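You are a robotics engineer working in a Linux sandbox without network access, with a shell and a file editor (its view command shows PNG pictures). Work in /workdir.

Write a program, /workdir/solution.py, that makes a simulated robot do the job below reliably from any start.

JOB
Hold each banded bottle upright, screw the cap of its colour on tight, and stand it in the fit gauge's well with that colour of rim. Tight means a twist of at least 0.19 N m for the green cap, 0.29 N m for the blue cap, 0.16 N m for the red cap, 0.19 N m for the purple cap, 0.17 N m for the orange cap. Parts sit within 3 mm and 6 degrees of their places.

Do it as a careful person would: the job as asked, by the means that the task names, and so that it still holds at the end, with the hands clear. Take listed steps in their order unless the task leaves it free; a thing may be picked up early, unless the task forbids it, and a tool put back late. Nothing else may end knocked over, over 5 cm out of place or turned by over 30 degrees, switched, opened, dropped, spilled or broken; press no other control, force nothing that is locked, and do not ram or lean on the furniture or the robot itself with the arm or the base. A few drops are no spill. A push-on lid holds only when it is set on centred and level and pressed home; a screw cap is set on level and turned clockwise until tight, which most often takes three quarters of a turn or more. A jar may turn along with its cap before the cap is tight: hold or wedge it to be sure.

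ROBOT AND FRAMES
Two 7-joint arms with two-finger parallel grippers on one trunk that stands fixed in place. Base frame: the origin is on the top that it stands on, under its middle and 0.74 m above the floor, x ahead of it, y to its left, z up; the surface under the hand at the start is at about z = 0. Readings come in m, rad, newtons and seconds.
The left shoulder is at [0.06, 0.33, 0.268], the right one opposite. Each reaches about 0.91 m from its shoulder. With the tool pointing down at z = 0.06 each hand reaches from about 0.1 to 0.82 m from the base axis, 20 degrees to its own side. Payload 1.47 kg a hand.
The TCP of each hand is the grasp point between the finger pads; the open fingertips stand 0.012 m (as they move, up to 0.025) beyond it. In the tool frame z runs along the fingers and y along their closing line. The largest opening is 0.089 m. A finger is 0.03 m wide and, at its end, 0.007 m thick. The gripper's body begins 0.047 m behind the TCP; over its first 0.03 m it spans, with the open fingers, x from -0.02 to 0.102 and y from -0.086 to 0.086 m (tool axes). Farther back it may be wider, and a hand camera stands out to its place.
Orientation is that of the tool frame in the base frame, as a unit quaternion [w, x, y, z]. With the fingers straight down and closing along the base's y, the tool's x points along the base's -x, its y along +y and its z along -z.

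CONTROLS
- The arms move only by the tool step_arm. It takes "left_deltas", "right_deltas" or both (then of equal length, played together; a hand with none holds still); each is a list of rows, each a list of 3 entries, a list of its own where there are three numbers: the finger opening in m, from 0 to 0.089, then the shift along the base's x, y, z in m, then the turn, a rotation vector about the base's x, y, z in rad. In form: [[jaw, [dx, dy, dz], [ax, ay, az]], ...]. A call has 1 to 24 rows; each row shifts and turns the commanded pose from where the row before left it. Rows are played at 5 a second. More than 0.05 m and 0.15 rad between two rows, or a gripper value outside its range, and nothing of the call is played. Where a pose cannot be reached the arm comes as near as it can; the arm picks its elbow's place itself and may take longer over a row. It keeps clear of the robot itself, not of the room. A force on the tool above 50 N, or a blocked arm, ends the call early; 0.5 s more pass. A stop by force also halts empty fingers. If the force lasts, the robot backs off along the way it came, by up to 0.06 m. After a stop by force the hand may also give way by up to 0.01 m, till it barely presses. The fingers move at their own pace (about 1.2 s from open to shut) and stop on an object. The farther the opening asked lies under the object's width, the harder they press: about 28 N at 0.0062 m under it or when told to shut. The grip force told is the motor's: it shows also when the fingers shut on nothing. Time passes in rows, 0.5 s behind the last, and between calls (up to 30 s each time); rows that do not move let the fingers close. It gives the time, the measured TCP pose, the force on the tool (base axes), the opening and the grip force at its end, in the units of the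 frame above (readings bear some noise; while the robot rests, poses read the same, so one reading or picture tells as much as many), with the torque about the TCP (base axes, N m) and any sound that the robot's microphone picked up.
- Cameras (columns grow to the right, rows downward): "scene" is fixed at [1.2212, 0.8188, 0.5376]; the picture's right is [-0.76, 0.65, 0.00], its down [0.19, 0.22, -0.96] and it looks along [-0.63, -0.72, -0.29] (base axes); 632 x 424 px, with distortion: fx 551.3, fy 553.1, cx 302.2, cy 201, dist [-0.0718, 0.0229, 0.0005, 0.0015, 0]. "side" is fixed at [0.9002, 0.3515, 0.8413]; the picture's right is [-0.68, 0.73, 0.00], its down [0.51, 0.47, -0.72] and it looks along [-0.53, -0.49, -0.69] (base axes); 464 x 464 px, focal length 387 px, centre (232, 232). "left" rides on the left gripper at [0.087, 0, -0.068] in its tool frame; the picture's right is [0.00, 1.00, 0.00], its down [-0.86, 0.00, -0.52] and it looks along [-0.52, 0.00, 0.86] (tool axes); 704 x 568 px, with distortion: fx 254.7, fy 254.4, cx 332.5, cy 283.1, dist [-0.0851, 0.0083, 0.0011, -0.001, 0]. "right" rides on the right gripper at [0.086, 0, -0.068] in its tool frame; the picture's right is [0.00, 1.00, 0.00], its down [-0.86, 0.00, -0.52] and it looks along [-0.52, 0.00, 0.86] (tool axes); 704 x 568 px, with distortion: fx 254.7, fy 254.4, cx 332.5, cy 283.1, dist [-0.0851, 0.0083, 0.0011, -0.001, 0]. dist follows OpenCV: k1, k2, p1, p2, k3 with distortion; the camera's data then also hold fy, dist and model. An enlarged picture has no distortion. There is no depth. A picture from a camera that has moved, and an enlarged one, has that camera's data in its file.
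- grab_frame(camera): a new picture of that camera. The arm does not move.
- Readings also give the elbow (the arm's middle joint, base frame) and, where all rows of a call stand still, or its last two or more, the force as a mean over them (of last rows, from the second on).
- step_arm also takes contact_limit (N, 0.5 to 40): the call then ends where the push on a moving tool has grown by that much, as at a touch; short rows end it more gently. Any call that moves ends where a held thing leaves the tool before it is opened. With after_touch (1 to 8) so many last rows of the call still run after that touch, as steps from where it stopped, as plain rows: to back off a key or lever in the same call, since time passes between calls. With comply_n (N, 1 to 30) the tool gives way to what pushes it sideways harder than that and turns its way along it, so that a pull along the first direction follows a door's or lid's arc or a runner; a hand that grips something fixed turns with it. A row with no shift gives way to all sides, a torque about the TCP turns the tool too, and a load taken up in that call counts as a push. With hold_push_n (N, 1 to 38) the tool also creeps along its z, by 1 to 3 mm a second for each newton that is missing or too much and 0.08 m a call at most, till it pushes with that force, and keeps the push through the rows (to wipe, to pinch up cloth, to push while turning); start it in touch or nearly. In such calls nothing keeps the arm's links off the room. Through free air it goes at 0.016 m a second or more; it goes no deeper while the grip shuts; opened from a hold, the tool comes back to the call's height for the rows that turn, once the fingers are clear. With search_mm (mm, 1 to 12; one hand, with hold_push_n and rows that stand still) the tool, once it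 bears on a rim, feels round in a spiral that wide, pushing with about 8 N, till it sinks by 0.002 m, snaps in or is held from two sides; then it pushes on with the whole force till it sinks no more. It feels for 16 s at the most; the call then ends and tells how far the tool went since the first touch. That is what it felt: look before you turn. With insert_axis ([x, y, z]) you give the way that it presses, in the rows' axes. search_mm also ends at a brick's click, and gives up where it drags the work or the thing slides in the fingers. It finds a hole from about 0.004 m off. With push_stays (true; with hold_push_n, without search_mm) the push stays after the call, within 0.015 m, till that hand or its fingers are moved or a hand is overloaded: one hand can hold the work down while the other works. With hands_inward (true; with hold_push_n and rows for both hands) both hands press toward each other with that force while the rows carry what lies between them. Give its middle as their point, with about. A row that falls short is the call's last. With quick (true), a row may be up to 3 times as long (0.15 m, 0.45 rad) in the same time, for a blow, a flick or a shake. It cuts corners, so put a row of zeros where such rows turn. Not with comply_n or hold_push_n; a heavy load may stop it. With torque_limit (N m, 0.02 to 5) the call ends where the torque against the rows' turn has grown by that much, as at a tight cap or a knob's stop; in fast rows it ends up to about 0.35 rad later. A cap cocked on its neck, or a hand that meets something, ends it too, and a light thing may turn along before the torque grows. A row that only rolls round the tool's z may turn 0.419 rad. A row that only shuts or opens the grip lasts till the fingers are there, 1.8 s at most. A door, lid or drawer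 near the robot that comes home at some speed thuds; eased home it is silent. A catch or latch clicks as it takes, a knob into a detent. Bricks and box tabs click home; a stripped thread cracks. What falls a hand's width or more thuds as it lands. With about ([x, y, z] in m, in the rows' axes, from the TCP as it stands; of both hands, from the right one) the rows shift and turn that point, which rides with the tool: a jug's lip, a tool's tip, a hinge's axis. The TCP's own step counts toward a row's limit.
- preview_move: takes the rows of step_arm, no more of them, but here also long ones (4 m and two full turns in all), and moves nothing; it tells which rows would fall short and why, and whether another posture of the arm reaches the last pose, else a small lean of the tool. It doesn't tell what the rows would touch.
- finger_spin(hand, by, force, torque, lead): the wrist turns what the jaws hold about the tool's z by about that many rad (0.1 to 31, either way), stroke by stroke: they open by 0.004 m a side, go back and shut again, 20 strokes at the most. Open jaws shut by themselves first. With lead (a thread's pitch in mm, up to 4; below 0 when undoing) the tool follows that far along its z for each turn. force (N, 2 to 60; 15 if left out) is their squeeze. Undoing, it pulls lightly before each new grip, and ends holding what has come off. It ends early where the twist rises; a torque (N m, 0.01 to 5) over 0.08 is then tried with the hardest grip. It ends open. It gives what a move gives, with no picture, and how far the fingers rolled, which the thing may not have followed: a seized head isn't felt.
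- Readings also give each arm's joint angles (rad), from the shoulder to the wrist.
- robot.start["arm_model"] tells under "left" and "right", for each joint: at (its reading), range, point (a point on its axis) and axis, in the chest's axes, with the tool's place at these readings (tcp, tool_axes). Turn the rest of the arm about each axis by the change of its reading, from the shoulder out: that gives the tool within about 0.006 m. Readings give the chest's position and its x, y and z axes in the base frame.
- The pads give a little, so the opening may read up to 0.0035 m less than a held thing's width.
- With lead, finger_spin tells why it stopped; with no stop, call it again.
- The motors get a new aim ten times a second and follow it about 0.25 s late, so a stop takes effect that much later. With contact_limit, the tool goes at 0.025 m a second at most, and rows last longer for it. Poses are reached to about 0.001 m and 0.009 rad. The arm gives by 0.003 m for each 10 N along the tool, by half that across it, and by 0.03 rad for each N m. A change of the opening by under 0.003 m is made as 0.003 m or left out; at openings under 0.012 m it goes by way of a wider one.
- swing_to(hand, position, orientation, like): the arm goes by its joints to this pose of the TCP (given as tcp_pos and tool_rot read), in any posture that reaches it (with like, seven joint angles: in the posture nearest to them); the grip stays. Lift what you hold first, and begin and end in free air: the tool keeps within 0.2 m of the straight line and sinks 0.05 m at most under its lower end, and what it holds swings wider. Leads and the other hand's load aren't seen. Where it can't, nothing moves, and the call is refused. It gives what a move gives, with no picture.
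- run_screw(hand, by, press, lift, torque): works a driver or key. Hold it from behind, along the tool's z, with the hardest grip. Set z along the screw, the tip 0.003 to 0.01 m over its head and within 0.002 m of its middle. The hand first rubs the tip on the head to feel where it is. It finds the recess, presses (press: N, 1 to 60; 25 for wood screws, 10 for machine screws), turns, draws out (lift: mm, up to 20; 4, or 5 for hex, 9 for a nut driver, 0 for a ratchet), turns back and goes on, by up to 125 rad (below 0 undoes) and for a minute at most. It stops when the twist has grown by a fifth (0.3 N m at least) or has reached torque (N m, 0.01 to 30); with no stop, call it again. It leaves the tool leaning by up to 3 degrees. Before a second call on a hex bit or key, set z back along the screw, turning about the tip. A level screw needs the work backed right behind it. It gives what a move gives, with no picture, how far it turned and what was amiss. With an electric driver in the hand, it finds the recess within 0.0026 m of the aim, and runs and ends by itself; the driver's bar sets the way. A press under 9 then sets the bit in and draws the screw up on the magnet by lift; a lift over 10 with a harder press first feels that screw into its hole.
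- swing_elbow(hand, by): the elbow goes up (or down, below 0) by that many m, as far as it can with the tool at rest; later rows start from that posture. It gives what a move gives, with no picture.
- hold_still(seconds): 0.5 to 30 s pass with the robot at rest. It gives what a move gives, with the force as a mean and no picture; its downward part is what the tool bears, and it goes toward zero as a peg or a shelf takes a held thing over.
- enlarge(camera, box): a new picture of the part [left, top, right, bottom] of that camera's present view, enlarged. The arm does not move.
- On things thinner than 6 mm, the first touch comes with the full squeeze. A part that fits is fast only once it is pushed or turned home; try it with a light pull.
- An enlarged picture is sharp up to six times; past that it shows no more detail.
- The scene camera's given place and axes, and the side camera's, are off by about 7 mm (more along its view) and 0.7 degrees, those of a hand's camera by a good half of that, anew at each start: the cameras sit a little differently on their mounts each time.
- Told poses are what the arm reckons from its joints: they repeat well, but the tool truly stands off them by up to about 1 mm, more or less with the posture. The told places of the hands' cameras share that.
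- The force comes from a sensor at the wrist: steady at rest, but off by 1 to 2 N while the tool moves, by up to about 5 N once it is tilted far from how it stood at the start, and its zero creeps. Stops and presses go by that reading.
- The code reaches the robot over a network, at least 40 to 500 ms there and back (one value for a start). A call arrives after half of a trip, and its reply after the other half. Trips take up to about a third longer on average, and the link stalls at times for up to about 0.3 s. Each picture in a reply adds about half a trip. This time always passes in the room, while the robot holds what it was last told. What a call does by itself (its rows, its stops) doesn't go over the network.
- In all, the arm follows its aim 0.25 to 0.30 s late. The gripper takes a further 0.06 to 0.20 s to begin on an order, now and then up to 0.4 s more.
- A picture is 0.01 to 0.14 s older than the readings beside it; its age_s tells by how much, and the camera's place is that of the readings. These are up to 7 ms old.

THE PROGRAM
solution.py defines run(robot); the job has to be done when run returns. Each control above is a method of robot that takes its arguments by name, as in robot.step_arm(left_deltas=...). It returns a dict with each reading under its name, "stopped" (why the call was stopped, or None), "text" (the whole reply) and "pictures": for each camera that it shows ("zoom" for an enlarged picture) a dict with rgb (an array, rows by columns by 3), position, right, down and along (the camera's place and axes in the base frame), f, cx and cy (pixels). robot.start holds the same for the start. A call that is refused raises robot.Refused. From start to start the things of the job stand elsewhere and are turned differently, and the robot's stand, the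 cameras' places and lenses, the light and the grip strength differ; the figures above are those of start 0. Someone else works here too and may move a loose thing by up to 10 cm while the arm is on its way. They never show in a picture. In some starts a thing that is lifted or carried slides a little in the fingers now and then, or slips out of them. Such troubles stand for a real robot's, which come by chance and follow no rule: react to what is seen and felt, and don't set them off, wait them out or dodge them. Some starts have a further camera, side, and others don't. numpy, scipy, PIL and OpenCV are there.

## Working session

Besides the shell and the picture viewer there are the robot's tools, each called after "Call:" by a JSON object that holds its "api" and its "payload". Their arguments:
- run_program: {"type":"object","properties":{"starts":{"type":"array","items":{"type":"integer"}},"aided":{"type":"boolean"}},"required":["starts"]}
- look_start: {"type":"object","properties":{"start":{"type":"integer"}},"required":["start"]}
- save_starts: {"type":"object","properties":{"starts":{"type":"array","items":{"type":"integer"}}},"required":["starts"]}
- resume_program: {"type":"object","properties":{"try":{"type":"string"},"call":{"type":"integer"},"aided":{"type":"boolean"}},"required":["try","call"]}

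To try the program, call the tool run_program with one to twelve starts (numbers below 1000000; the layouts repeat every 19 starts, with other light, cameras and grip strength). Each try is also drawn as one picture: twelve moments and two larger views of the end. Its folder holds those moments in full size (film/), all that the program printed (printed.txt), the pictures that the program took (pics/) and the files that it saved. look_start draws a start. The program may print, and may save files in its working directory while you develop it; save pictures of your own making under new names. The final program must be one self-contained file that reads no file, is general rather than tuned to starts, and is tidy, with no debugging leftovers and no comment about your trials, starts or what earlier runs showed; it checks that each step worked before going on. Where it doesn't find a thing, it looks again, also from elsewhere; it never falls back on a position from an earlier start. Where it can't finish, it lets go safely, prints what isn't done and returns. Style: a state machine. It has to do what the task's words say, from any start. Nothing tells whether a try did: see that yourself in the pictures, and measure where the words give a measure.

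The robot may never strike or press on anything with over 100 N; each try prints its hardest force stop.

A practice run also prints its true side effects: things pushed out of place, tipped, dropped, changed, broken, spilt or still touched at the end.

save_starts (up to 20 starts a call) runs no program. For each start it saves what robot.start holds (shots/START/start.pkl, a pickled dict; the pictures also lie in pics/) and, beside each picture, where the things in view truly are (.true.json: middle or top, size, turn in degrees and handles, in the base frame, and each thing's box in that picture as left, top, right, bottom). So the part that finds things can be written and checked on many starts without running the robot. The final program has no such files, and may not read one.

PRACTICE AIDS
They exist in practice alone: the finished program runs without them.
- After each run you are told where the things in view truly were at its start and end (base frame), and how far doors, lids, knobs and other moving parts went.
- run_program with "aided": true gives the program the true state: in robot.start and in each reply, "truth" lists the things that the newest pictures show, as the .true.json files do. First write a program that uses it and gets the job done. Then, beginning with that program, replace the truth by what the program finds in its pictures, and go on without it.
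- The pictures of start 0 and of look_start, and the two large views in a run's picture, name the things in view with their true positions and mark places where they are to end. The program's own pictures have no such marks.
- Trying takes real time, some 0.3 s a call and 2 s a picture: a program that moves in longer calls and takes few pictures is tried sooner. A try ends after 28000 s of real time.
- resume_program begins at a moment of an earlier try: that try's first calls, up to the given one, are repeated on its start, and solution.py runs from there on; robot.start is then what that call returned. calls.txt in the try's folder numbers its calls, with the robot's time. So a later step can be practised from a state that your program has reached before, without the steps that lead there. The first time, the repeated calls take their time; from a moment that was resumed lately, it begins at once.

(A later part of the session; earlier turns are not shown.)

```bash
cd /workdir && ls -la . src && cat src/p1_geom.py src/p2_arm.py
```

```text
.:
total 160
drwxr-xr-x  8 agent agent  4096 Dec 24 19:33 .
drwxr-xr-x 22 root  root   4096 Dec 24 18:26 ..
-rw-r--r--  1 agent agent  4222 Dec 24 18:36 base.py
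-rw-r--r--  1 agent agent   267 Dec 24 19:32 ds.py
-rw-r--r--  1 agent agent  1050 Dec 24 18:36 e1.py
-rw-r--r--  1 agent agent  2626 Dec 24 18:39 e2.py
-rw-r--r--  1 agent agent   869 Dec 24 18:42 e3.py
-rw-r--r--  1 agent agent  2109 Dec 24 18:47 e4.py
-rw-r--r--  1 agent agent  1142 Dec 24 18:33 lib.py
-rw-r--r--  1 agent agent   585 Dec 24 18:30 mont.py
-rw-r--r--  1 agent agent  1918 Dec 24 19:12 o1.py
-rw-r--r--  1 agent agent  1802 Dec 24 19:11 o2.py
-rw-r--r--  1 agent agent  1771 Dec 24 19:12 o3.py
drwxr-xr-x  2 agent agent  4096 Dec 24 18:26 pics
drwxr-xr-x 29 agent agent  4096 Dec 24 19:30 runs
drwxr-xr-x 41 agent agent  4096 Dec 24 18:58 shots
-rw-r--r--  1 agent agent 29625 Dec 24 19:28 solution.py
drwxr-xr-x  2 agent agent  4096 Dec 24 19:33 src
drwxr-xr-x  3 agent agent  4096 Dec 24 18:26 start0
-rw-r--r--  1 agent agent   599 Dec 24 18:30 survey.py
-rw-r--r--  1 agent agent   514 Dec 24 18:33 t1.py
-rw-r--r--  1 agent agent   770 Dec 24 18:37 t2.py
-rw-r--r--  1 agent agent  1108 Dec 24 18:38 t3.py
-rw-r--r--  1 agent agent   699 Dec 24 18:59 t4.py
-rw-r--r--  1 agent agent  2035 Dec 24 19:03 t5.py
-rw-r--r--  1 agent agent  1197 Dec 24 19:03 t6.py
-rw-r--r--  1 agent agent   738 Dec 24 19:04 t7.py
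-rw-r--r--  1 agent agent  2159 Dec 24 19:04 t8.py
-rw-r--r--  1 agent agent  1928 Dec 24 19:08 t9.py
-rw-r--r--  1 agent agent  1394 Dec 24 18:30 topmap.py
drwxr-xr-x  2 agent agent  4096 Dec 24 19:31 v
-rw-r--r--  1 agent agent  1816 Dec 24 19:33 v1.py

src:
total 68
drwxr-xr-x 2 agent agent  4096 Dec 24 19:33 .
drwxr-xr-x 8 agent agent  4096 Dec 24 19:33 ..
-rw-r--r-- 1 agent agent  8471 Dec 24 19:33 dev_job1.py
-rw-r--r-- 1 agent agent   685 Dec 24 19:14 dev_t1.py
-rw-r--r-- 1 agent agent  1270 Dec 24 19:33 dev_t2.py
-rw-r--r-- 1 agent agent  7662 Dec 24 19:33 p1_geom.py
-rw-r--r-- 1 agent agent  3918 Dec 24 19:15 p2_arm.py
-rw-r--r-- 1 agent agent 12694 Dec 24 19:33 p3_vision.py
-rw-r--r-- 1 agent agent  8446 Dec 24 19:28 p4_plan.py
"""Caps five banded bottles and stands each in its well of the fit gauge.

The right hand looks, carries and screws; the left hand is the vise. Job is the state machine.
All places come from the pictures of this run; the constants are sizes of the parts and the robot.
"""
from dataclasses import dataclass

import cv2
import numpy as np
from scipy.optimize import least_squares
from scipy.spatial.transform import Rotation


@dataclass(frozen=True)
class Kind:
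    hue: float      # degrees
    spread: float   # how far the hue may be off
    pale: float     # least saturation
    radius: float   # of the bottle's body
    height: float   # of the bottle without its cap
    tight: float    # twist asked for, N m
    well: tuple     # middle of its well in the gauge's own axes


KINDS = {
    "green": Kind(128, 42, 0.22, 0.0235, 0.122, 0.19, (-0.086, -0.037)),
    "blue": Kind(220, 24, 0.28, 0.0250, 0.138, 0.29, (0.0, -0.037)),
    "red": Kind(357, 16, 0.36, 0.0265, 0.150, 0.16, (0.086, -0.037)),
    "purple": Kind(286, 40, 0.20, 0.0280, 0.158, 0.19, (-0.043, 0.037)),
    "orange": Kind(25, 11, 0.60, 0.0290, 0.162, 0.17, (0.043, 0.037)),
}
CAP_RADIUS, CAP_HEIGHT = 0.021, 0.018
NECK_RADIUS, SHOULDER_DEPTH = 0.017, 0.036
BAND_DEPTHS = (0.072, 0.044)            # the band's edges, under the bottle's mouth
TRAY_FLOOR = 0.004
GAUGE_HALF, WELL_FLOOR, RIM_TOP, RIM_WIDTH = (0.135, 0.082), 0.014, 0.054, 0.007

UP = np.array([0.0, 0.0, 1.0])
CAMERA_IN_TOOL = np.array([0.086, 0.0, -0.068])
BACKWARD, BACK_LIMIT = np.array([-1.0, -1.0, 0.0]) / np.sqrt(2), 0.44   # room behind the robot
MAST = np.array([(0, 0, 0.02, 0.055), (0.03, 0, 0.09, 0.04), (-0.03, 0, 0.09, 0.04), (-0.08, 0, 0.09, 0.04)]
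                + [(0.03 - 0.22 * z, 0, z, 0.028) for z in np.arange(0.14, 0.8, 0.04)])


class Trouble(Exception):
    """A step did not go as it should."""


def norm(v):
    return float(np.linalg.norm(v))


def wrap(angle):
    return (angle + np.pi) % (2 * np.pi) - np.pi


def rotation(vector):
    return cv2.Rodrigues(np.asarray(vector, float))[0]


def rotation_vector(matrix):
    return Rotation.from_matrix(matrix).as_rotvec()


def heading_vector(heading):
    return np.array([np.cos(heading), np.sin(heading), 0.0])


def heading_of(vector):
    return float(np.arctan2(vector[1], vector[0]))


def at_height(point, z):
    return np.array([point[0], point[1], z], float)


def tool_axes(heading, tilt=0.0):
    """Fingers down, then tilted towards `heading`; the camera is on that side and the jaws close across it."""
    return rotation(UP * heading) @ rotation([0, -tilt, 0]) @ np.diag([1.0, -1.0, -1.0])


def fingertip(opening):
    """How far the fingertips stand beyond the TCP."""
    return float(np.interp(opening, [0, 0.04, 0.05, 0.089], [0.025, 0.023, 0.022, 0.012]))


def hand_balls(opening):
    """The gripper as balls (x, y, z, radius) in tool axes."""
    tip, half = fingertip(opening), opening / 2
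    balls = [(0, 0, -0.075, 0.028), (0, 0, -0.15, 0.044), (0.092, 0, -0.081, 0.021), (0.062, 0, -0.115, 0.022)]
    for side in (-1, 1):
        for x in (-0.008, 0.008):
            balls += [(x, side * (half + 0.005), tip - 0.006, 0.007), (x, side * (half + 0.007), tip - 0.022, 0.008)]
        balls += [(0, side * (half + 0.014), tip - 0.044, 0.016), (0, side * (0.036 + 0.72 * half), tip - 0.074, 0.02),
                  (0, side * 0.028, -0.075, 0.027), (0, side * 0.016, -0.11, 0.038), (-0.036, side * 0.014, -0.102, 0.022)]
    return np.array(balls)


def placed(balls, position, axes):
    return np.column_stack([balls[:, :3] @ axes.T + position, balls[:, 3]])


def gap_between(balls, others):
    spans = np.linalg.norm(balls[:, None, :3] - others[None, :, :3], axis=2)
    return float((spans - balls[:, None, 3] - others[None, :, 3]).min())


def gap_to_posts(balls, posts):
    """Least gap between balls and upright cylinders (x, y, radius, top)."""
    if not len(posts):
        return 1.0
    out = np.linalg.norm(balls[:, None, :2] - posts[None, :, :2], axis=2) - posts[None, :, 2]
    over = balls[:, None, 2] - posts[None, :, 3]
    spans = np.hypot(np.maximum(out, 0), np.maximum(over, 0)) + np.minimum(np.maximum(out, over), 0)
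    return float((spans - balls[:, None, 3]).min())


class Chain:
    """Kinematics and bulk of one arm."""

    def __init__(self, start, name):
        model, chest = start["arm_model"][name], np.array(start["chest axes"]).T
        origin = np.array(start["chest position"])
        self.zero, self.limits = np.array(model["at"]), np.array(model["range"])
        self.points = np.array(model["point"]) @ chest.T + origin
        self.axes = np.array(model["axis"]) @ chest.T
        self.axes /= np.linalg.norm(self.axes, axis=1)[:, None]
        self.tcp, self.tool = chest @ model["tcp"] + origin, chest @ np.array(model["tool_axes"]).T
        self.mirror = 1 if name == "right" else -1
        self.shoulder = self.points[1]

    def forward(self, joints):
        """TCP, tool axes, and each joint's point and axis."""
        turn, shift, points, axes = np.eye(3), np.zeros(3), [], []
        for point, axis, angle in zip(self.points, self.axes, joints - self.zero):
            points.append(turn @ point + shift)
            axes.append(turn @ axis)
            step = rotation(axes[-1] * angle)
            turn, shift = step @ turn, step @ (shift - points[-1]) + points[-1]
        return turn @ self.tcp + shift, turn @ self.tool, np.array(points), np.array(axes)

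    def inverse(self, position, axes, seed, pinned=None):
        """Joints near `seed` that reach the pose, with one of them left as it is; None if there are none."""
        joints, free = np.array(seed, float), [i for i in range(7) if i != pinned]
        for _ in range(50):
            tcp, tool, points, turn_axes = self.forward(joints)
            error = np.r_[position - tcp, 0.3 * rotation_vector(axes @ tool.T)]
            if norm(error) < 2e-4:
                return joints
            jacobian = np.vstack([np.cross(turn_axes, tcp - points).T, 0.3 * turn_axes.T])[:, free]
            step = jacobian.T @ np.linalg.solve(jacobian @ jacobian.T + 1e-4 * np.eye(6), error)
            joints[free] += step * min(1.0, 0.4 / np.abs(step).max())
            joints = np.clip(joints, self.limits[:, 0] + 0.08, self.limits[:, 1] - 0.08)
        return None

    def links(self, joints):
        """The arm without its gripper as balls, from the base outwards."""
        _, tool, points, axes = self.forward(joints)
        shoulder, elbow, wrist, flange = points[[1, 3, 5, 6]]
        _, side, upper, hinge, fore, cross, _ = axes * self.mirror
        balls = []
        for first, last, radius, count in (
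                (shoulder - 0.25 * UP, shoulder, 0.05, 6),
                (shoulder + 0.065 * side, shoulder + 0.055 * side + 0.1 * upper, 0.052, 3),
                (shoulder + 0.14 * upper + 0.02 * side, shoulder + 0.25 * upper, 0.048, 3),
                (elbow, elbow - 0.065 * hinge, 0.05, 2),
                (wrist - 0.29 * fore - 0.045 * hinge, wrist - 0.21 * fore, 0.047, 3),
                (wrist - 0.16 * fore - 0.03 * cross, wrist - 0.11 * fore - 0.055 * cross, 0.042, 2),
                (wrist - 0.06 * fore - 0.02 * cross, wrist, 0.047, 2),
                (flange - 0.097 * tool[:, 2], flange, 0.044, 3)):
            balls += [(*(first + (last - first) * t), radius) for t in np.linspace(0, 1, count)]
        return np.array(balls)

    def hand(self, joints, opening):
        return placed(hand_balls(opening), *self.forward(joints)[:2])

    def bulk(self, joints, opening):
        return np.vstack([self.links(joints), self.hand(joints, opening)])


class Link:
    """The robot, with its newest readings."""

    def __init__(self, robot):
        self.robot, self.readings = robot, robot.start

    def call(self, control, **arguments):
        try:
            reply = getattr(self.robot, control)(**arguments)
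        except self.robot.Refused as refusal:
            raise Trouble(f"{control} was refused: {refusal}") from refusal
        if "right_tcp_pos" in reply:
            self.readings = reply
        return reply


class Arm:
    """One arm: its readings and its plain moves."""

    def __init__(self, link, name):
        self.link, self.name = link, name
        self.chain = Chain(link.robot.start, name)
        self.opening = min(0.089, self.gap)

    def reading(self, what):
        return np.array(self.link.readings[f"{self.name}_{what}"], float)

    position = property(lambda self: self.reading("tcp_pos"))
    joints = property(lambda self: self.reading("joint angles"))
    force = property(lambda self: self.reading("wrist_force"))
    gap = property(lambda self: float(self.reading("finger_gap")))
    twist = property(lambda self: float(self.reading("wrist_torque")[2]))

    @property
    def axes(self):
        return Rotation.from_quat(np.roll(self.reading("tool_rot"), -1)).as_matrix()

    def bearing(self, point):
        return heading_of(point - self.chain.shoulder)

    def grips(self, radius):
        return abs(self.gap - 2 * radius) < 0.0045 and self.opening < self.gap - 0.004

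    def step(self, shift=(0, 0, 0), turn=(0, 0, 0), pace=0.03, turn_pace=0.12, **options):
        """Shifts and turns the tool in even rows; returns why it stopped early, or None."""
        count = max(1, int(np.ceil(max(norm(shift) / pace, norm(turn) / turn_pace))))
        row = [self.opening, (np.array(shift) / count).tolist(), (np.array(turn) / count).tolist()]
        for done in range(0, count, 24):
            rows = {f"{self.name}_deltas": [row] * min(24, count - done)}
            stopped = self.link.call("step_arm", **rows, **options)["stopped"]
            if stopped:
                return stopped
        return None

    def set_jaws(self, opening):
        self.opening = opening
        self.step()

    def glide(self, position, axes=None, within=0.003, **options):
        """Goes straight to a pose and checks that it got there."""
        axes = self.axes if axes is None else axes
        for _ in range(3):
            stopped = self.step(position - self.position, rotation_vector(axes @ self.axes.T), **options)
            if stopped:
                raise Trouble(f"the {self.name} arm {stopped}")
            if norm(position - self.position) < within:
                return
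        if norm(position - self.position) > within + 0.002:
            raise Trouble(f"the {self.name} arm falls short of {position.round(3)}")

    def lower(self, depth, force):
        """Goes down until it touches; returns whether it did."""
        stopped = self.step(-depth * UP, pace=0.0025, contact_limit=force)
        return stopped is not None

    def swing(self, goal, stride=0.9):
        """Goes by its joints to a posture, in stages short enough to keep to the planned way."""
        first = self.joints
        stages = int(np.ceil(np.abs(goal - first)[:6].max() / stride + 1e-6))
        for stage in range(1, stages + 1):
            joints = first + (goal - first) * stage / stages
            position, axes, points, _ = self.chain.forward(joints)
            orientation = np.roll(Rotation.from_matrix(axes).as_quat(), 1)
            stopped = self.link.call("swing_to", hand=self.name, position=position.tolist(),
                                     orientation=orientation.tolist(), like=joints.tolist())["stopped"]
            if stopped or np.abs(self.chain.forward(self.joints)[2] - points).max() > 0.09:
                raise Trouble(f"the {self.name} arm did not swing as planned ({stopped})")
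```

```bash
cd /workdir && cat src/p3_vision.py src/p4_plan.py
```

```text
def ramp(values, low, high):
    return np.clip((values - low) / (high - low), 0.0, 1.0)


def sample(image, pixels):
    """Image values at fractional pixels, which may come in any shape (..., 2)."""
    flat = pixels.reshape(-1, 2).astype(np.float32)
    padded = np.resize(flat, (len(flat) // 1024 + 1, 1024, 2))
    values = cv2.remap(image, padded, None, cv2.INTER_LINEAR, borderMode=cv2.BORDER_CONSTANT)
    return values.reshape(-1, *image.shape[2:])[:len(flat)].reshape(*pixels.shape[:-1], *image.shape[2:])


def grid(middle, half, pitch):
    """Points on a level square round `middle`."""
    steps = np.arange(-round(half / pitch), round(half / pitch) + 1) * pitch
    return middle + np.stack(np.broadcast_arrays(steps[:, None], steps[None, :], 0.0), axis=-1)


class View:
    """A picture with its camera. `mount` is the shared estimate of the camera's shift and turn on the hand."""

    def __init__(self, picture, mount):
        self.rgb = picture["rgb"].astype(np.float32) / 255
        self.hsv = cv2.cvtColor(cv2.GaussianBlur(self.rgb, (0, 0), 0.7), cv2.COLOR_RGB2HSV)
        self.told_position = np.array(picture["position"], float)
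        self.told_axes = np.array([picture["right"], picture["down"], picture["along"]], float).T
        self.focal = np.array([picture["f"], picture.get("fy", picture["f"])])
        self.centre = np.array([picture["cx"], picture["cy"]])
        self.dist = picture.get("dist", np.zeros(5))
        self.mount, self.masks = mount, {}

    @property
    def position(self):
        return self.told_position + self.told_axes @ self.mount[:3]

    def project(self, points, mount=None):
        mount = self.mount if mount is None else mount
        local = ((points - self.told_position) @ self.told_axes - mount[:3]) @ rotation(mount[3:])
        depth = np.maximum(local[..., 2], 1e-6)
        x, y = np.clip(local[..., 0] / depth, -3, 3), np.clip(local[..., 1] / depth, -3, 3)
        k1, k2, p1, p2, k3 = self.dist
        r2 = np.minimum(x * x + y * y, 5.0)
        gain = 1 + k1 * r2 + k2 * r2 ** 2 + k3 * r2 ** 3
        return np.stack([x * gain + 2 * p1 * x * y + p2 * (r2 + 2 * x * x),
                         y * gain + 2 * p2 * x * y + p1 * (r2 + 2 * y * y)], axis=-1) * self.focal + self.centre

    def mask(self, colour):
        """How surely each pixel has that colour, from 0 to 1."""
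        if colour not in self.masks:
            hue, saturation, value = cv2.split(self.hsv)
            kind = KINDS[colour]
            off = np.abs((hue - kind.hue + 180) % 360 - 180)
            self.masks[colour] = (ramp(off, kind.spread + 3, kind.spread - 3) * ramp(value, 0.05, 0.11)
                                  * ramp(saturation, kind.pale - 0.06, kind.pale + 0.06)).astype(np.float32)
        return self.masks[colour]


def arc(radius, z, first=-180, last=180, count=24):
    """Points round an upright axis; angle 0 is towards the camera."""
    angles = np.radians(first + (last - first) * (np.arange(count) + 0.5) / count)
    return np.column_stack([radius * np.cos(angles), radius * np.sin(angles), np.full(count, z)])


def facing(view, feet, template):
    """A template set at each foot and turned to face the camera."""
    towards = view.position[:2] - feet[..., :2]
    angle = np.arctan2(towards[..., 1], towards[..., 0])[..., None]
    x, y, z = template.T
    turned = np.broadcast_arrays(np.cos(angle) * x - np.sin(angle) * y, np.sin(angle) * x + np.cos(angle) * y, z)
    return feet[..., None, :] + np.stack(turned, axis=-1)


class Shape:
    """A round coloured part: points that show its colour, points that do not, and its outline.

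    All are given from its foot. An edge is (points on it, the same points a little further off the colour).
    """

    def __init__(self, colour, inside, outside, edges):
        self.colour, self.inside, self.outside = colour, np.vstack(inside), np.vstack(outside)
        self.edge, self.beyond = (np.vstack(part) for part in zip(*edges))
        self.height = float(self.inside[:, 2].mean())

    def score(self, view, feet):
        """How well the part would explain the picture at each foot, up to 1."""
        mask = view.mask(self.colour)
        near = cv2.dilate(mask, np.ones((7, 7), np.uint8))
        likely = sample(near, view.project(facing(view, feet, self.inside[::len(self.inside) // 4]))).mean(-1) > 0.3
        scores = np.zeros(feet.shape[:-1])
        inside, outside = (sample(mask, view.project(facing(view, feet[likely], points))).mean(-1)
                           for points in (self.inside, self.outside))
        scores[likely] = inside - outside
        return scores

    def search(self, view, foot, half):
        """Best-scoring foot near the given one, and its score."""
        for span, pitch in ((half, 0.003), (0.004, 0.001)):
            feet = grid(foot, span, pitch)
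            scores = cv2.GaussianBlur(self.score(view, feet), (0, 0), 0.002 / pitch * 0.6)
            foot = feet.reshape(-1, 3)[scores.argmax()]
        return foot, float(self.score(view, foot[None])[0])

    def fit(self, view, foot):
        """Moves the foot, level, till the outline lies on the picture's edges; also gives the share that does."""
        steps, mask, share = np.arange(-3, 3.1, 0.5), view.mask(self.colour), 0.0
        for _ in range(4):
            points = facing(view, foot, self.edge)
            pixels = view.project(points)
            along = view.project(points + 0.001 * np.cross(UP, points - foot) / CAP_RADIUS) - pixels
            normals = along[:, ::-1] * [1, -1] / np.linalg.norm(along, axis=1)[:, None]
            normals *= np.sign((normals * (view.project(facing(view, foot, self.beyond)) - pixels)).sum(1))[:, None]
            across = pixels[:, None] + steps[None, :, None] * normals[:, None]
            coloured = sample(mask, across)
            change = np.linalg.norm(np.diff(sample(view.rgb, across), axis=1), axis=2)
            weights = change ** 3 + 1e-12
            offsets = weights @ (steps[:-1] + 0.25) / weights.sum(1)
            good = (coloured[:, :3].mean(1) - coloured[:, -2:].mean(1) > 0.4) & (change.sum(1) > 0.08)
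            if good.sum() < 10:
                return foot, 0.0
            slopes = [((view.project(points + 0.001 * axis) - pixels) * normals).sum(1) for axis in np.eye(3)[:2]]
            design, offsets = np.column_stack([*slopes, np.ones(len(points))])[good], offsets[good]
            solution = np.zeros(3)
            for _ in range(4):
                trust = 1 / (1 + ((offsets - design @ solution) / 0.6) ** 2)
                solution = np.linalg.solve(design.T * trust @ design + np.diag([0.05, 0.05, 4.0]), design.T * trust @ offsets)
            foot = foot + 0.001 * np.array([*solution[:2], 0.0])
            share = float((np.abs(offsets - design @ solution) < 0.9).sum() / len(points))
        return foot, share

    def locate(self, view, foot, half=0.012):
        """Its foot near the given one, or None if the picture does not show it clearly there."""
        foot, score = self.search(view, foot, half)
        if score < 0.4:
            return None
        foot, share = self.fit(view, foot)
        return foot if share > 0.45 else None


def cap_shape(colour):
    radius, top = CAP_RADIUS, CAP_HEIGHT
    return Shape(colour, [arc(radius - 0.004, top, count=16), arc(radius / 3, top, count=4)],
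                 [arc(radius + 0.005, 0, -90, 90, 10), arc(radius + 0.005, top, 90, 270, 10)],
                 [(arc(radius, 0, -80, 80), arc(radius + 0.001, 0, -80, 80)),
                  (arc(radius, top, 90, 270), arc(radius + 0.001, top, 90, 270))])


def rim_shape(colour):
    inner, top = KINDS[colour].radius + 0.0015, RIM_TOP - WELL_FLOOR
    outer, low = inner + RIM_WIDTH, top - 0.004
    return Shape(colour, [arc((inner + outer) / 2, top - 0.001)],
                 [arc(outer + 0.004, low, -90, 90, 8), arc(outer + 0.004, top, 90, 270, 8), arc(inner - 0.005, low, count=16)],
                 [(arc(outer, low, -80, 80), arc(outer + 0.001, low, -80, 80)),
                  (arc(outer, top, 90, 270), arc(outer + 0.001, top, 90, 270)),
                  (arc(inner, low, 90, 270), arc(inner - 0.001, low, 90, 270))])


def band_shape(colour):
    radius = KINDS[colour].radius
    low, high = KINDS[colour].height - np.array(BAND_DEPTHS)
    beside = [(0, side * (radius + 0.006), z) for side in (-1, 1) for z in np.linspace(low, high, 4)]
    return Shape(colour, [arc(radius, z, -80, 80, 9) for z in np.linspace(low + 0.004, high - 0.004, 4)],
                 [arc(radius, low - 0.007, -70, 70, 8), arc(radius, high + 0.007, -45, 45, 5), beside],
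                 [(arc(radius, low, -85, 85, 36), arc(radius, low - 0.001, -85, 85, 36)),
                  (arc(radius, high, -55, 55, 16), arc(radius, high + 0.001, -55, 55, 16))])


CAPS, RIMS, BANDS = ({colour: make(colour) for colour in KINDS} for make in (cap_shape, rim_shape, band_shape))
RING_COLOURS = [colour for colour in KINDS if colour != "blue"]   # the blue rim is lost against the blue plate
TABLE_GRID = grid(np.array([0.45, -0.2, 0.0]), 0.6, 0.004)


def evidence(shape, views, z):
    """Score of a shape all over the table: its best view, helped by its second best."""
    scores = np.sort([np.zeros(TABLE_GRID.shape[:2])] + [shape.score(view, TABLE_GRID + z * UP) for view in views], axis=0)
    return scores[-1] + 0.5 * np.maximum(scores[-2], 0)


def wells_at(middle, heading):
    return {colour: at_height(middle, WELL_FLOOR) + rotation(heading * UP) @ [*kind.well, 0] for colour, kind in KINDS.items()}


def gauge_pose(wells):
    """Middle and heading of the gauge whose wells best fit the given ones (two or more)."""
    model = np.array([complex(*KINDS[colour].well) for colour in wells])
    seen = np.array([complex(*well[:2]) for well in wells.values()])
    heading = np.angle(((seen - seen.mean()) * np.conj(model - model.mean())).sum())
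    middle = seen.mean() - np.exp(1j * heading) * model.mean()
    return np.array([middle.real, middle.imag, 0.0]), float(heading)


def outside_box(points, middle, heading, half):
    """Level distance from points to a rectangle."""
    local = np.abs(((points - middle) @ rotation(heading * UP))[..., :2]) - half
    return np.linalg.norm(np.maximum(local, 0), axis=-1)


def find_gauge(views):
    """The wells' rough places from the pattern of their rims, or None."""
    maps = {colour: cv2.dilate(evidence(RIMS[colour], views, WELL_FLOOR), np.ones((3, 3))) for colour in RING_COLOURS}
    best, wells = 1.2, None
    for heading in np.radians(np.arange(0, 360, 3)):
        offsets = wells_at(np.zeros(3), heading)
        total = sum(np.roll(maps[colour], -np.round(offsets[colour][:2] / 0.004).astype(int), (0, 1)) for colour in maps)
        if total.max() > best:
            best, wells = total.max(), wells_at(TABLE_GRID.reshape(-1, 3)[total.argmax()], heading)
    return wells


def find_loose(shape, views, z, wells):
    """The rough foot of a cap or a bottle anywhere off the gauge, or None."""
    scores = evidence(shape, views, z)
    scores[outside_box(TABLE_GRID, *gauge_pose(wells), GAUGE_HALF) < 0.012] = 0
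    return TABLE_GRID.reshape(-1, 3)[scores.argmax()] + z * UP if scores.max() > 0.5 else None


def calibrate(views, marks):
    """Finds how the camera sits on the hand from marks (shape, foot) seen in many views; returns their feet."""
    mount, feet = views[0].mount, np.array([foot for _, foot in marks])
    lifts = np.array([shape.height * UP for shape, _ in marks])
    for half in (0.024, 0.006):
        sightings = []
        for view in views:
            found = {i: shape.locate(view, feet[i], half) for i, (shape, _) in enumerate(marks)
                     if norm(feet[i] - view.position) < 0.5}
            seen = [i for i in found if found[i] is not None]
            if seen:
                sightings.append((view, seen, view.project(np.array([found[i] for i in seen]) + lifts[seen])))
        if sum(len(seen) for _, seen, _ in sightings) < 3 * len(marks):
            raise Trouble("too few marks were seen to calibrate the camera")

        def misfit(values):
            points = feet + lifts + np.pad(values[6:].reshape(-1, 2), ((0, 0), (0, 1)))
            errors = [(view.project(points[seen], values[:6]) - pixels).ravel() for view, seen, pixels in sightings]
            return np.concatenate([*errors, values[:3] / 0.02, values[3:6] / 0.025, values[6:] / 0.2])

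        result = least_squares(misfit, np.r_[mount, np.zeros(2 * len(marks))], loss="soft_l1", f_scale=0.4, x_scale=0.001)
        mount[:] = result.x[:6]
        feet[:, :2] += result.x[6:].reshape(-1, 2)
    calibrate.info = (sightings, result)
    return feet


class World:
    """Where things are believed to be."""

    def __init__(self):
        self.bottles = {}   # colour: middle of the foot
        self.caps = {}      # colour: middle of the underside, for caps that lie loose
        self.wells = {}     # colour: middle of the floor
        self.stand = None   # the place on the bare table where bottles are capped

    def posts(self, without=None):
        """Everything that stands on the table, as upright cylinders (x, y, radius, top)."""
        posts = [(*well[:2], KINDS[colour].radius + 0.011, RIM_TOP) for colour, well in self.wells.items()]
        posts += [(*cap[:2], CAP_RADIUS, cap[2] + CAP_HEIGHT) for cap in self.caps.values()]
        for colour, foot in self.bottles.items():
            if colour != without:
                posts += bottle_posts(colour, foot)
        return np.array(posts).reshape(-1, 4)


def bottle_posts(colour, foot):
    top = foot[2] + KINDS[colour].height
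    return [(*foot[:2], KINDS[colour].radius, top - SHOULDER_DEPTH + 0.008), (*foot[:2], CAP_RADIUS, top + 0.005)]


def bottle_balls(colour, foot):
    kind = KINDS[colour]
    rim = [(*(foot + heading_vector(a) * (kind.radius - 0.008) + 0.008 * UP), 0.009) for a in np.arange(6) * np.pi / 3]
    return np.array(rim + [(*(foot + z * UP), kind.radius) for z in np.arange(0.03, kind.height - 0.04, 0.02)])


def neck_grip(mouth, heading, tilt):
    """Pose that puts the pads on a bottle's neck, above its ring."""
    rise = 0.023 * np.cos(tilt) + 0.015 * np.sin(tilt) - 0.017
    return mouth + rise * UP - 0.01 * np.sin(tilt) * heading_vector(heading), tool_axes(heading, tilt)


def body_grip(stand, heading):
    """Pose that puts the pads round the body of a bottle on the stand, from the side."""
    axes = tool_axes(heading, np.radians(87))
    return at_height(stand, 0.066) - 0.009 * axes[:, 2], axes


class Planner:
    """Finds postures and ways that keep clear of the things, the room and the other arm."""

    MARGIN = 0.012
    VISE_TURN = 2.6     # the left arm's first joint: its shoulder housing then points away from the work
    VISE_BACK = 0.09    # how far the left hand waits from the stand

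    def __init__(self, world, left, right):
        self.world, self.left, self.right = world, left, right

    def obstacles(self, arm):
        other = self.left if arm is self.right else self.right
        return np.vstack([MAST, other.chain.bulk(other.joints, other.gap)])

    def clearance(self, arm, joints, posts, balls, opening=None, load=None):
        bulk = arm.chain.bulk(joints, arm.gap if opening is None else opening)[6:]
        if load is not None:
            bulk = np.vstack([bulk, placed(load, *arm.chain.forward(joints)[:2])])
        behind = BACK_LIMIT - (bulk[:, :3] @ BACKWARD + bulk[:, 3]).max()
        return min(gap_to_posts(bulk, posts), gap_between(bulk, balls), behind)

    def way_clearance(self, arm, first, last, posts, balls, load=None):
        count = 3 + int(np.abs(last - first)[:6].max() / 0.04 + abs(last[6] - first[6]) / 0.25)
        return min(self.clearance(arm, joints, posts, balls, load=load) for joints in np.linspace(first, last, count))

    def posture(self, position, axes):
        """Right arm's joints for a pose: upright, or with the elbow to the side where it would stick out behind."""
        chain, bearing = self.right.chain, self.right.bearing(position)
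        roll = np.clip(wrap(bearing - heading_of(axes[:, 0] + axes[:, 2])), -2.9, 2.9)
        for swivel in (0.0, -0.5, -0.9, -1.3, -1.7):
            joints = chain.inverse(position, axes, [bearing - swivel, -0.1, swivel, 1.5, 0, 1.2, roll], pinned=2)
            if joints is None and swivel == 0:
                return None
            if joints is not None:
                links = chain.links(joints)
                if (links[:, :3] @ BACKWARD + links[:, 3]).max() < BACK_LIMIT - 0.035:
                    return joints
        return None

    def best_pose(self, poses, opening, rise=0.0, without=None):
        """Of (position, axes, cost), the clearest pose that the right hand can also go up from by `rise`."""
        posts, balls, best, best_score = self.world.posts(without), self.obstacles(self.right), None, -1.0
        for position, axes, cost in sorted(poses, key=lambda pose: pose[2]):
            if 0.025 - cost <= best_score:
                break
            postures = [self.posture(position + height * UP, axes) for height in (rise, rise / 2, 0.0)]
            if all(joints is not None for joints in postures):
                gap = min(self.clearance(self.right, joints, posts, balls, opening) for joints in postures)
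                if gap > 0 and min(gap, 0.025) - cost > best_score:
                    best, best_score = (position, axes), min(gap, 0.025) - cost
        return best

    def upright_poses(self, position, prefer=None):
        """Fingers-down poses at a point, all round; those near the preferred heading cost least."""
        bearing = self.right.bearing(position)
        headings = bearing + np.radians(np.arange(-150, 151, 15))
        prefer = bearing if prefer is None else prefer
        return [(position, tool_axes(heading), 0.002 * abs(wrap(heading - prefer))) for heading in headings]

    def view_poses(self, colour, foot):
        """Poses that show a bottle's band aslant; those with another bottle in the line of sight cost most."""
        band = foot + (KINDS[colour].height - np.mean(BAND_DEPTHS)) * UP
        posts, poses = self.world.posts(without=colour), []
        for sight in np.radians(np.arange(0, 360, 20)):
            camera = at_height(band - 0.2 * heading_vector(sight), 0.295)
            line = np.array([(*(band + (camera - band) * t), 0.03) for t in np.linspace(0.1, 0.7, 7)])
            hidden = max(0.0, -gap_to_posts(line, posts))
            for axes in (tool_axes(sight + np.pi), tool_axes(sight, 0.95)):
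                position = camera - axes @ CAMERA_IN_TOOL
                askew = abs(wrap(heading_of(axes[:, 0] + axes[:, 2]) - self.right.bearing(position)))
                if askew < (2.6 if axes[2, 2] < -0.9 else 0.9):
                    poses.append((position, axes, hidden + 0.002 * askew))
        return poses

    def travel(self, position, axes, load=None):
        """Takes the right hand to a pose: straight up as far as needed, across, and straight down."""
        arm, posts, balls = self.right, self.world.posts(), self.obstacles(self.right)
        here, reach = arm.position, 0.0
        low = max(here[2], position[2])
        for height in [*np.arange(low, 0.40, 0.02), max(low, 0.40)]:
            first = arm.chain.inverse(at_height(here, height), arm.axes, arm.joints)
            last = self.posture(at_height(position, height), axes)
            if first is None or last is None:
                continue
            middle = (first + last) / 2
            ways = [[first, last], [first, middle - [0, 0.25, 0, 0, 0, -0.25, 0], last],
                    [first, middle + [0, 0.1, 0, -0.35, 0, -0.45, 0], last]]
            for way in ways if height > 0.33 else ways[:1]:
                if all(self.way_clearance(arm, a, b, posts, balls, load) > self.MARGIN for a, b in zip(way, way[1:])):
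                    if height - here[2] > 0.002:
                        arm.glide(at_height(here, height), within=0.006)
                    for joints in way[1:]:
                        arm.swing(joints)
                    arm.glide(position, axes)
                    return
        raise Trouble(f"no clear way to {position.round(3)}")

    def vise_posture(self, position, axes):
        seed = [self.VISE_TURN, -1.0, -2.5, 1.7, 0.6, 1.6, -2.4]
        return self.left.chain.inverse(position, axes, seed, pinned=0)

    def vise_heading(self, stand, posts):
        """The clearest way for the left hand to come at the stand, and its clearance."""
        best = (None, -1.0)
        for heading in np.radians([-135, -125, -145, -115, -155, -105, -165, -95]):
            position, axes = body_grip(stand, heading)
            postures = [self.vise_posture(position - back * axes[:, 2], axes) for back in (0, self.VISE_BACK)]
            if all(joints is not None and joints[3] > 0.75 for joints in postures):
                gap = min(0.04, *(self.clearance(self.left, joints, posts, MAST, 0.08) for joints in postures))
                if gap > best[1] + 0.001:
                    best = (heading, gap)
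        return best
```

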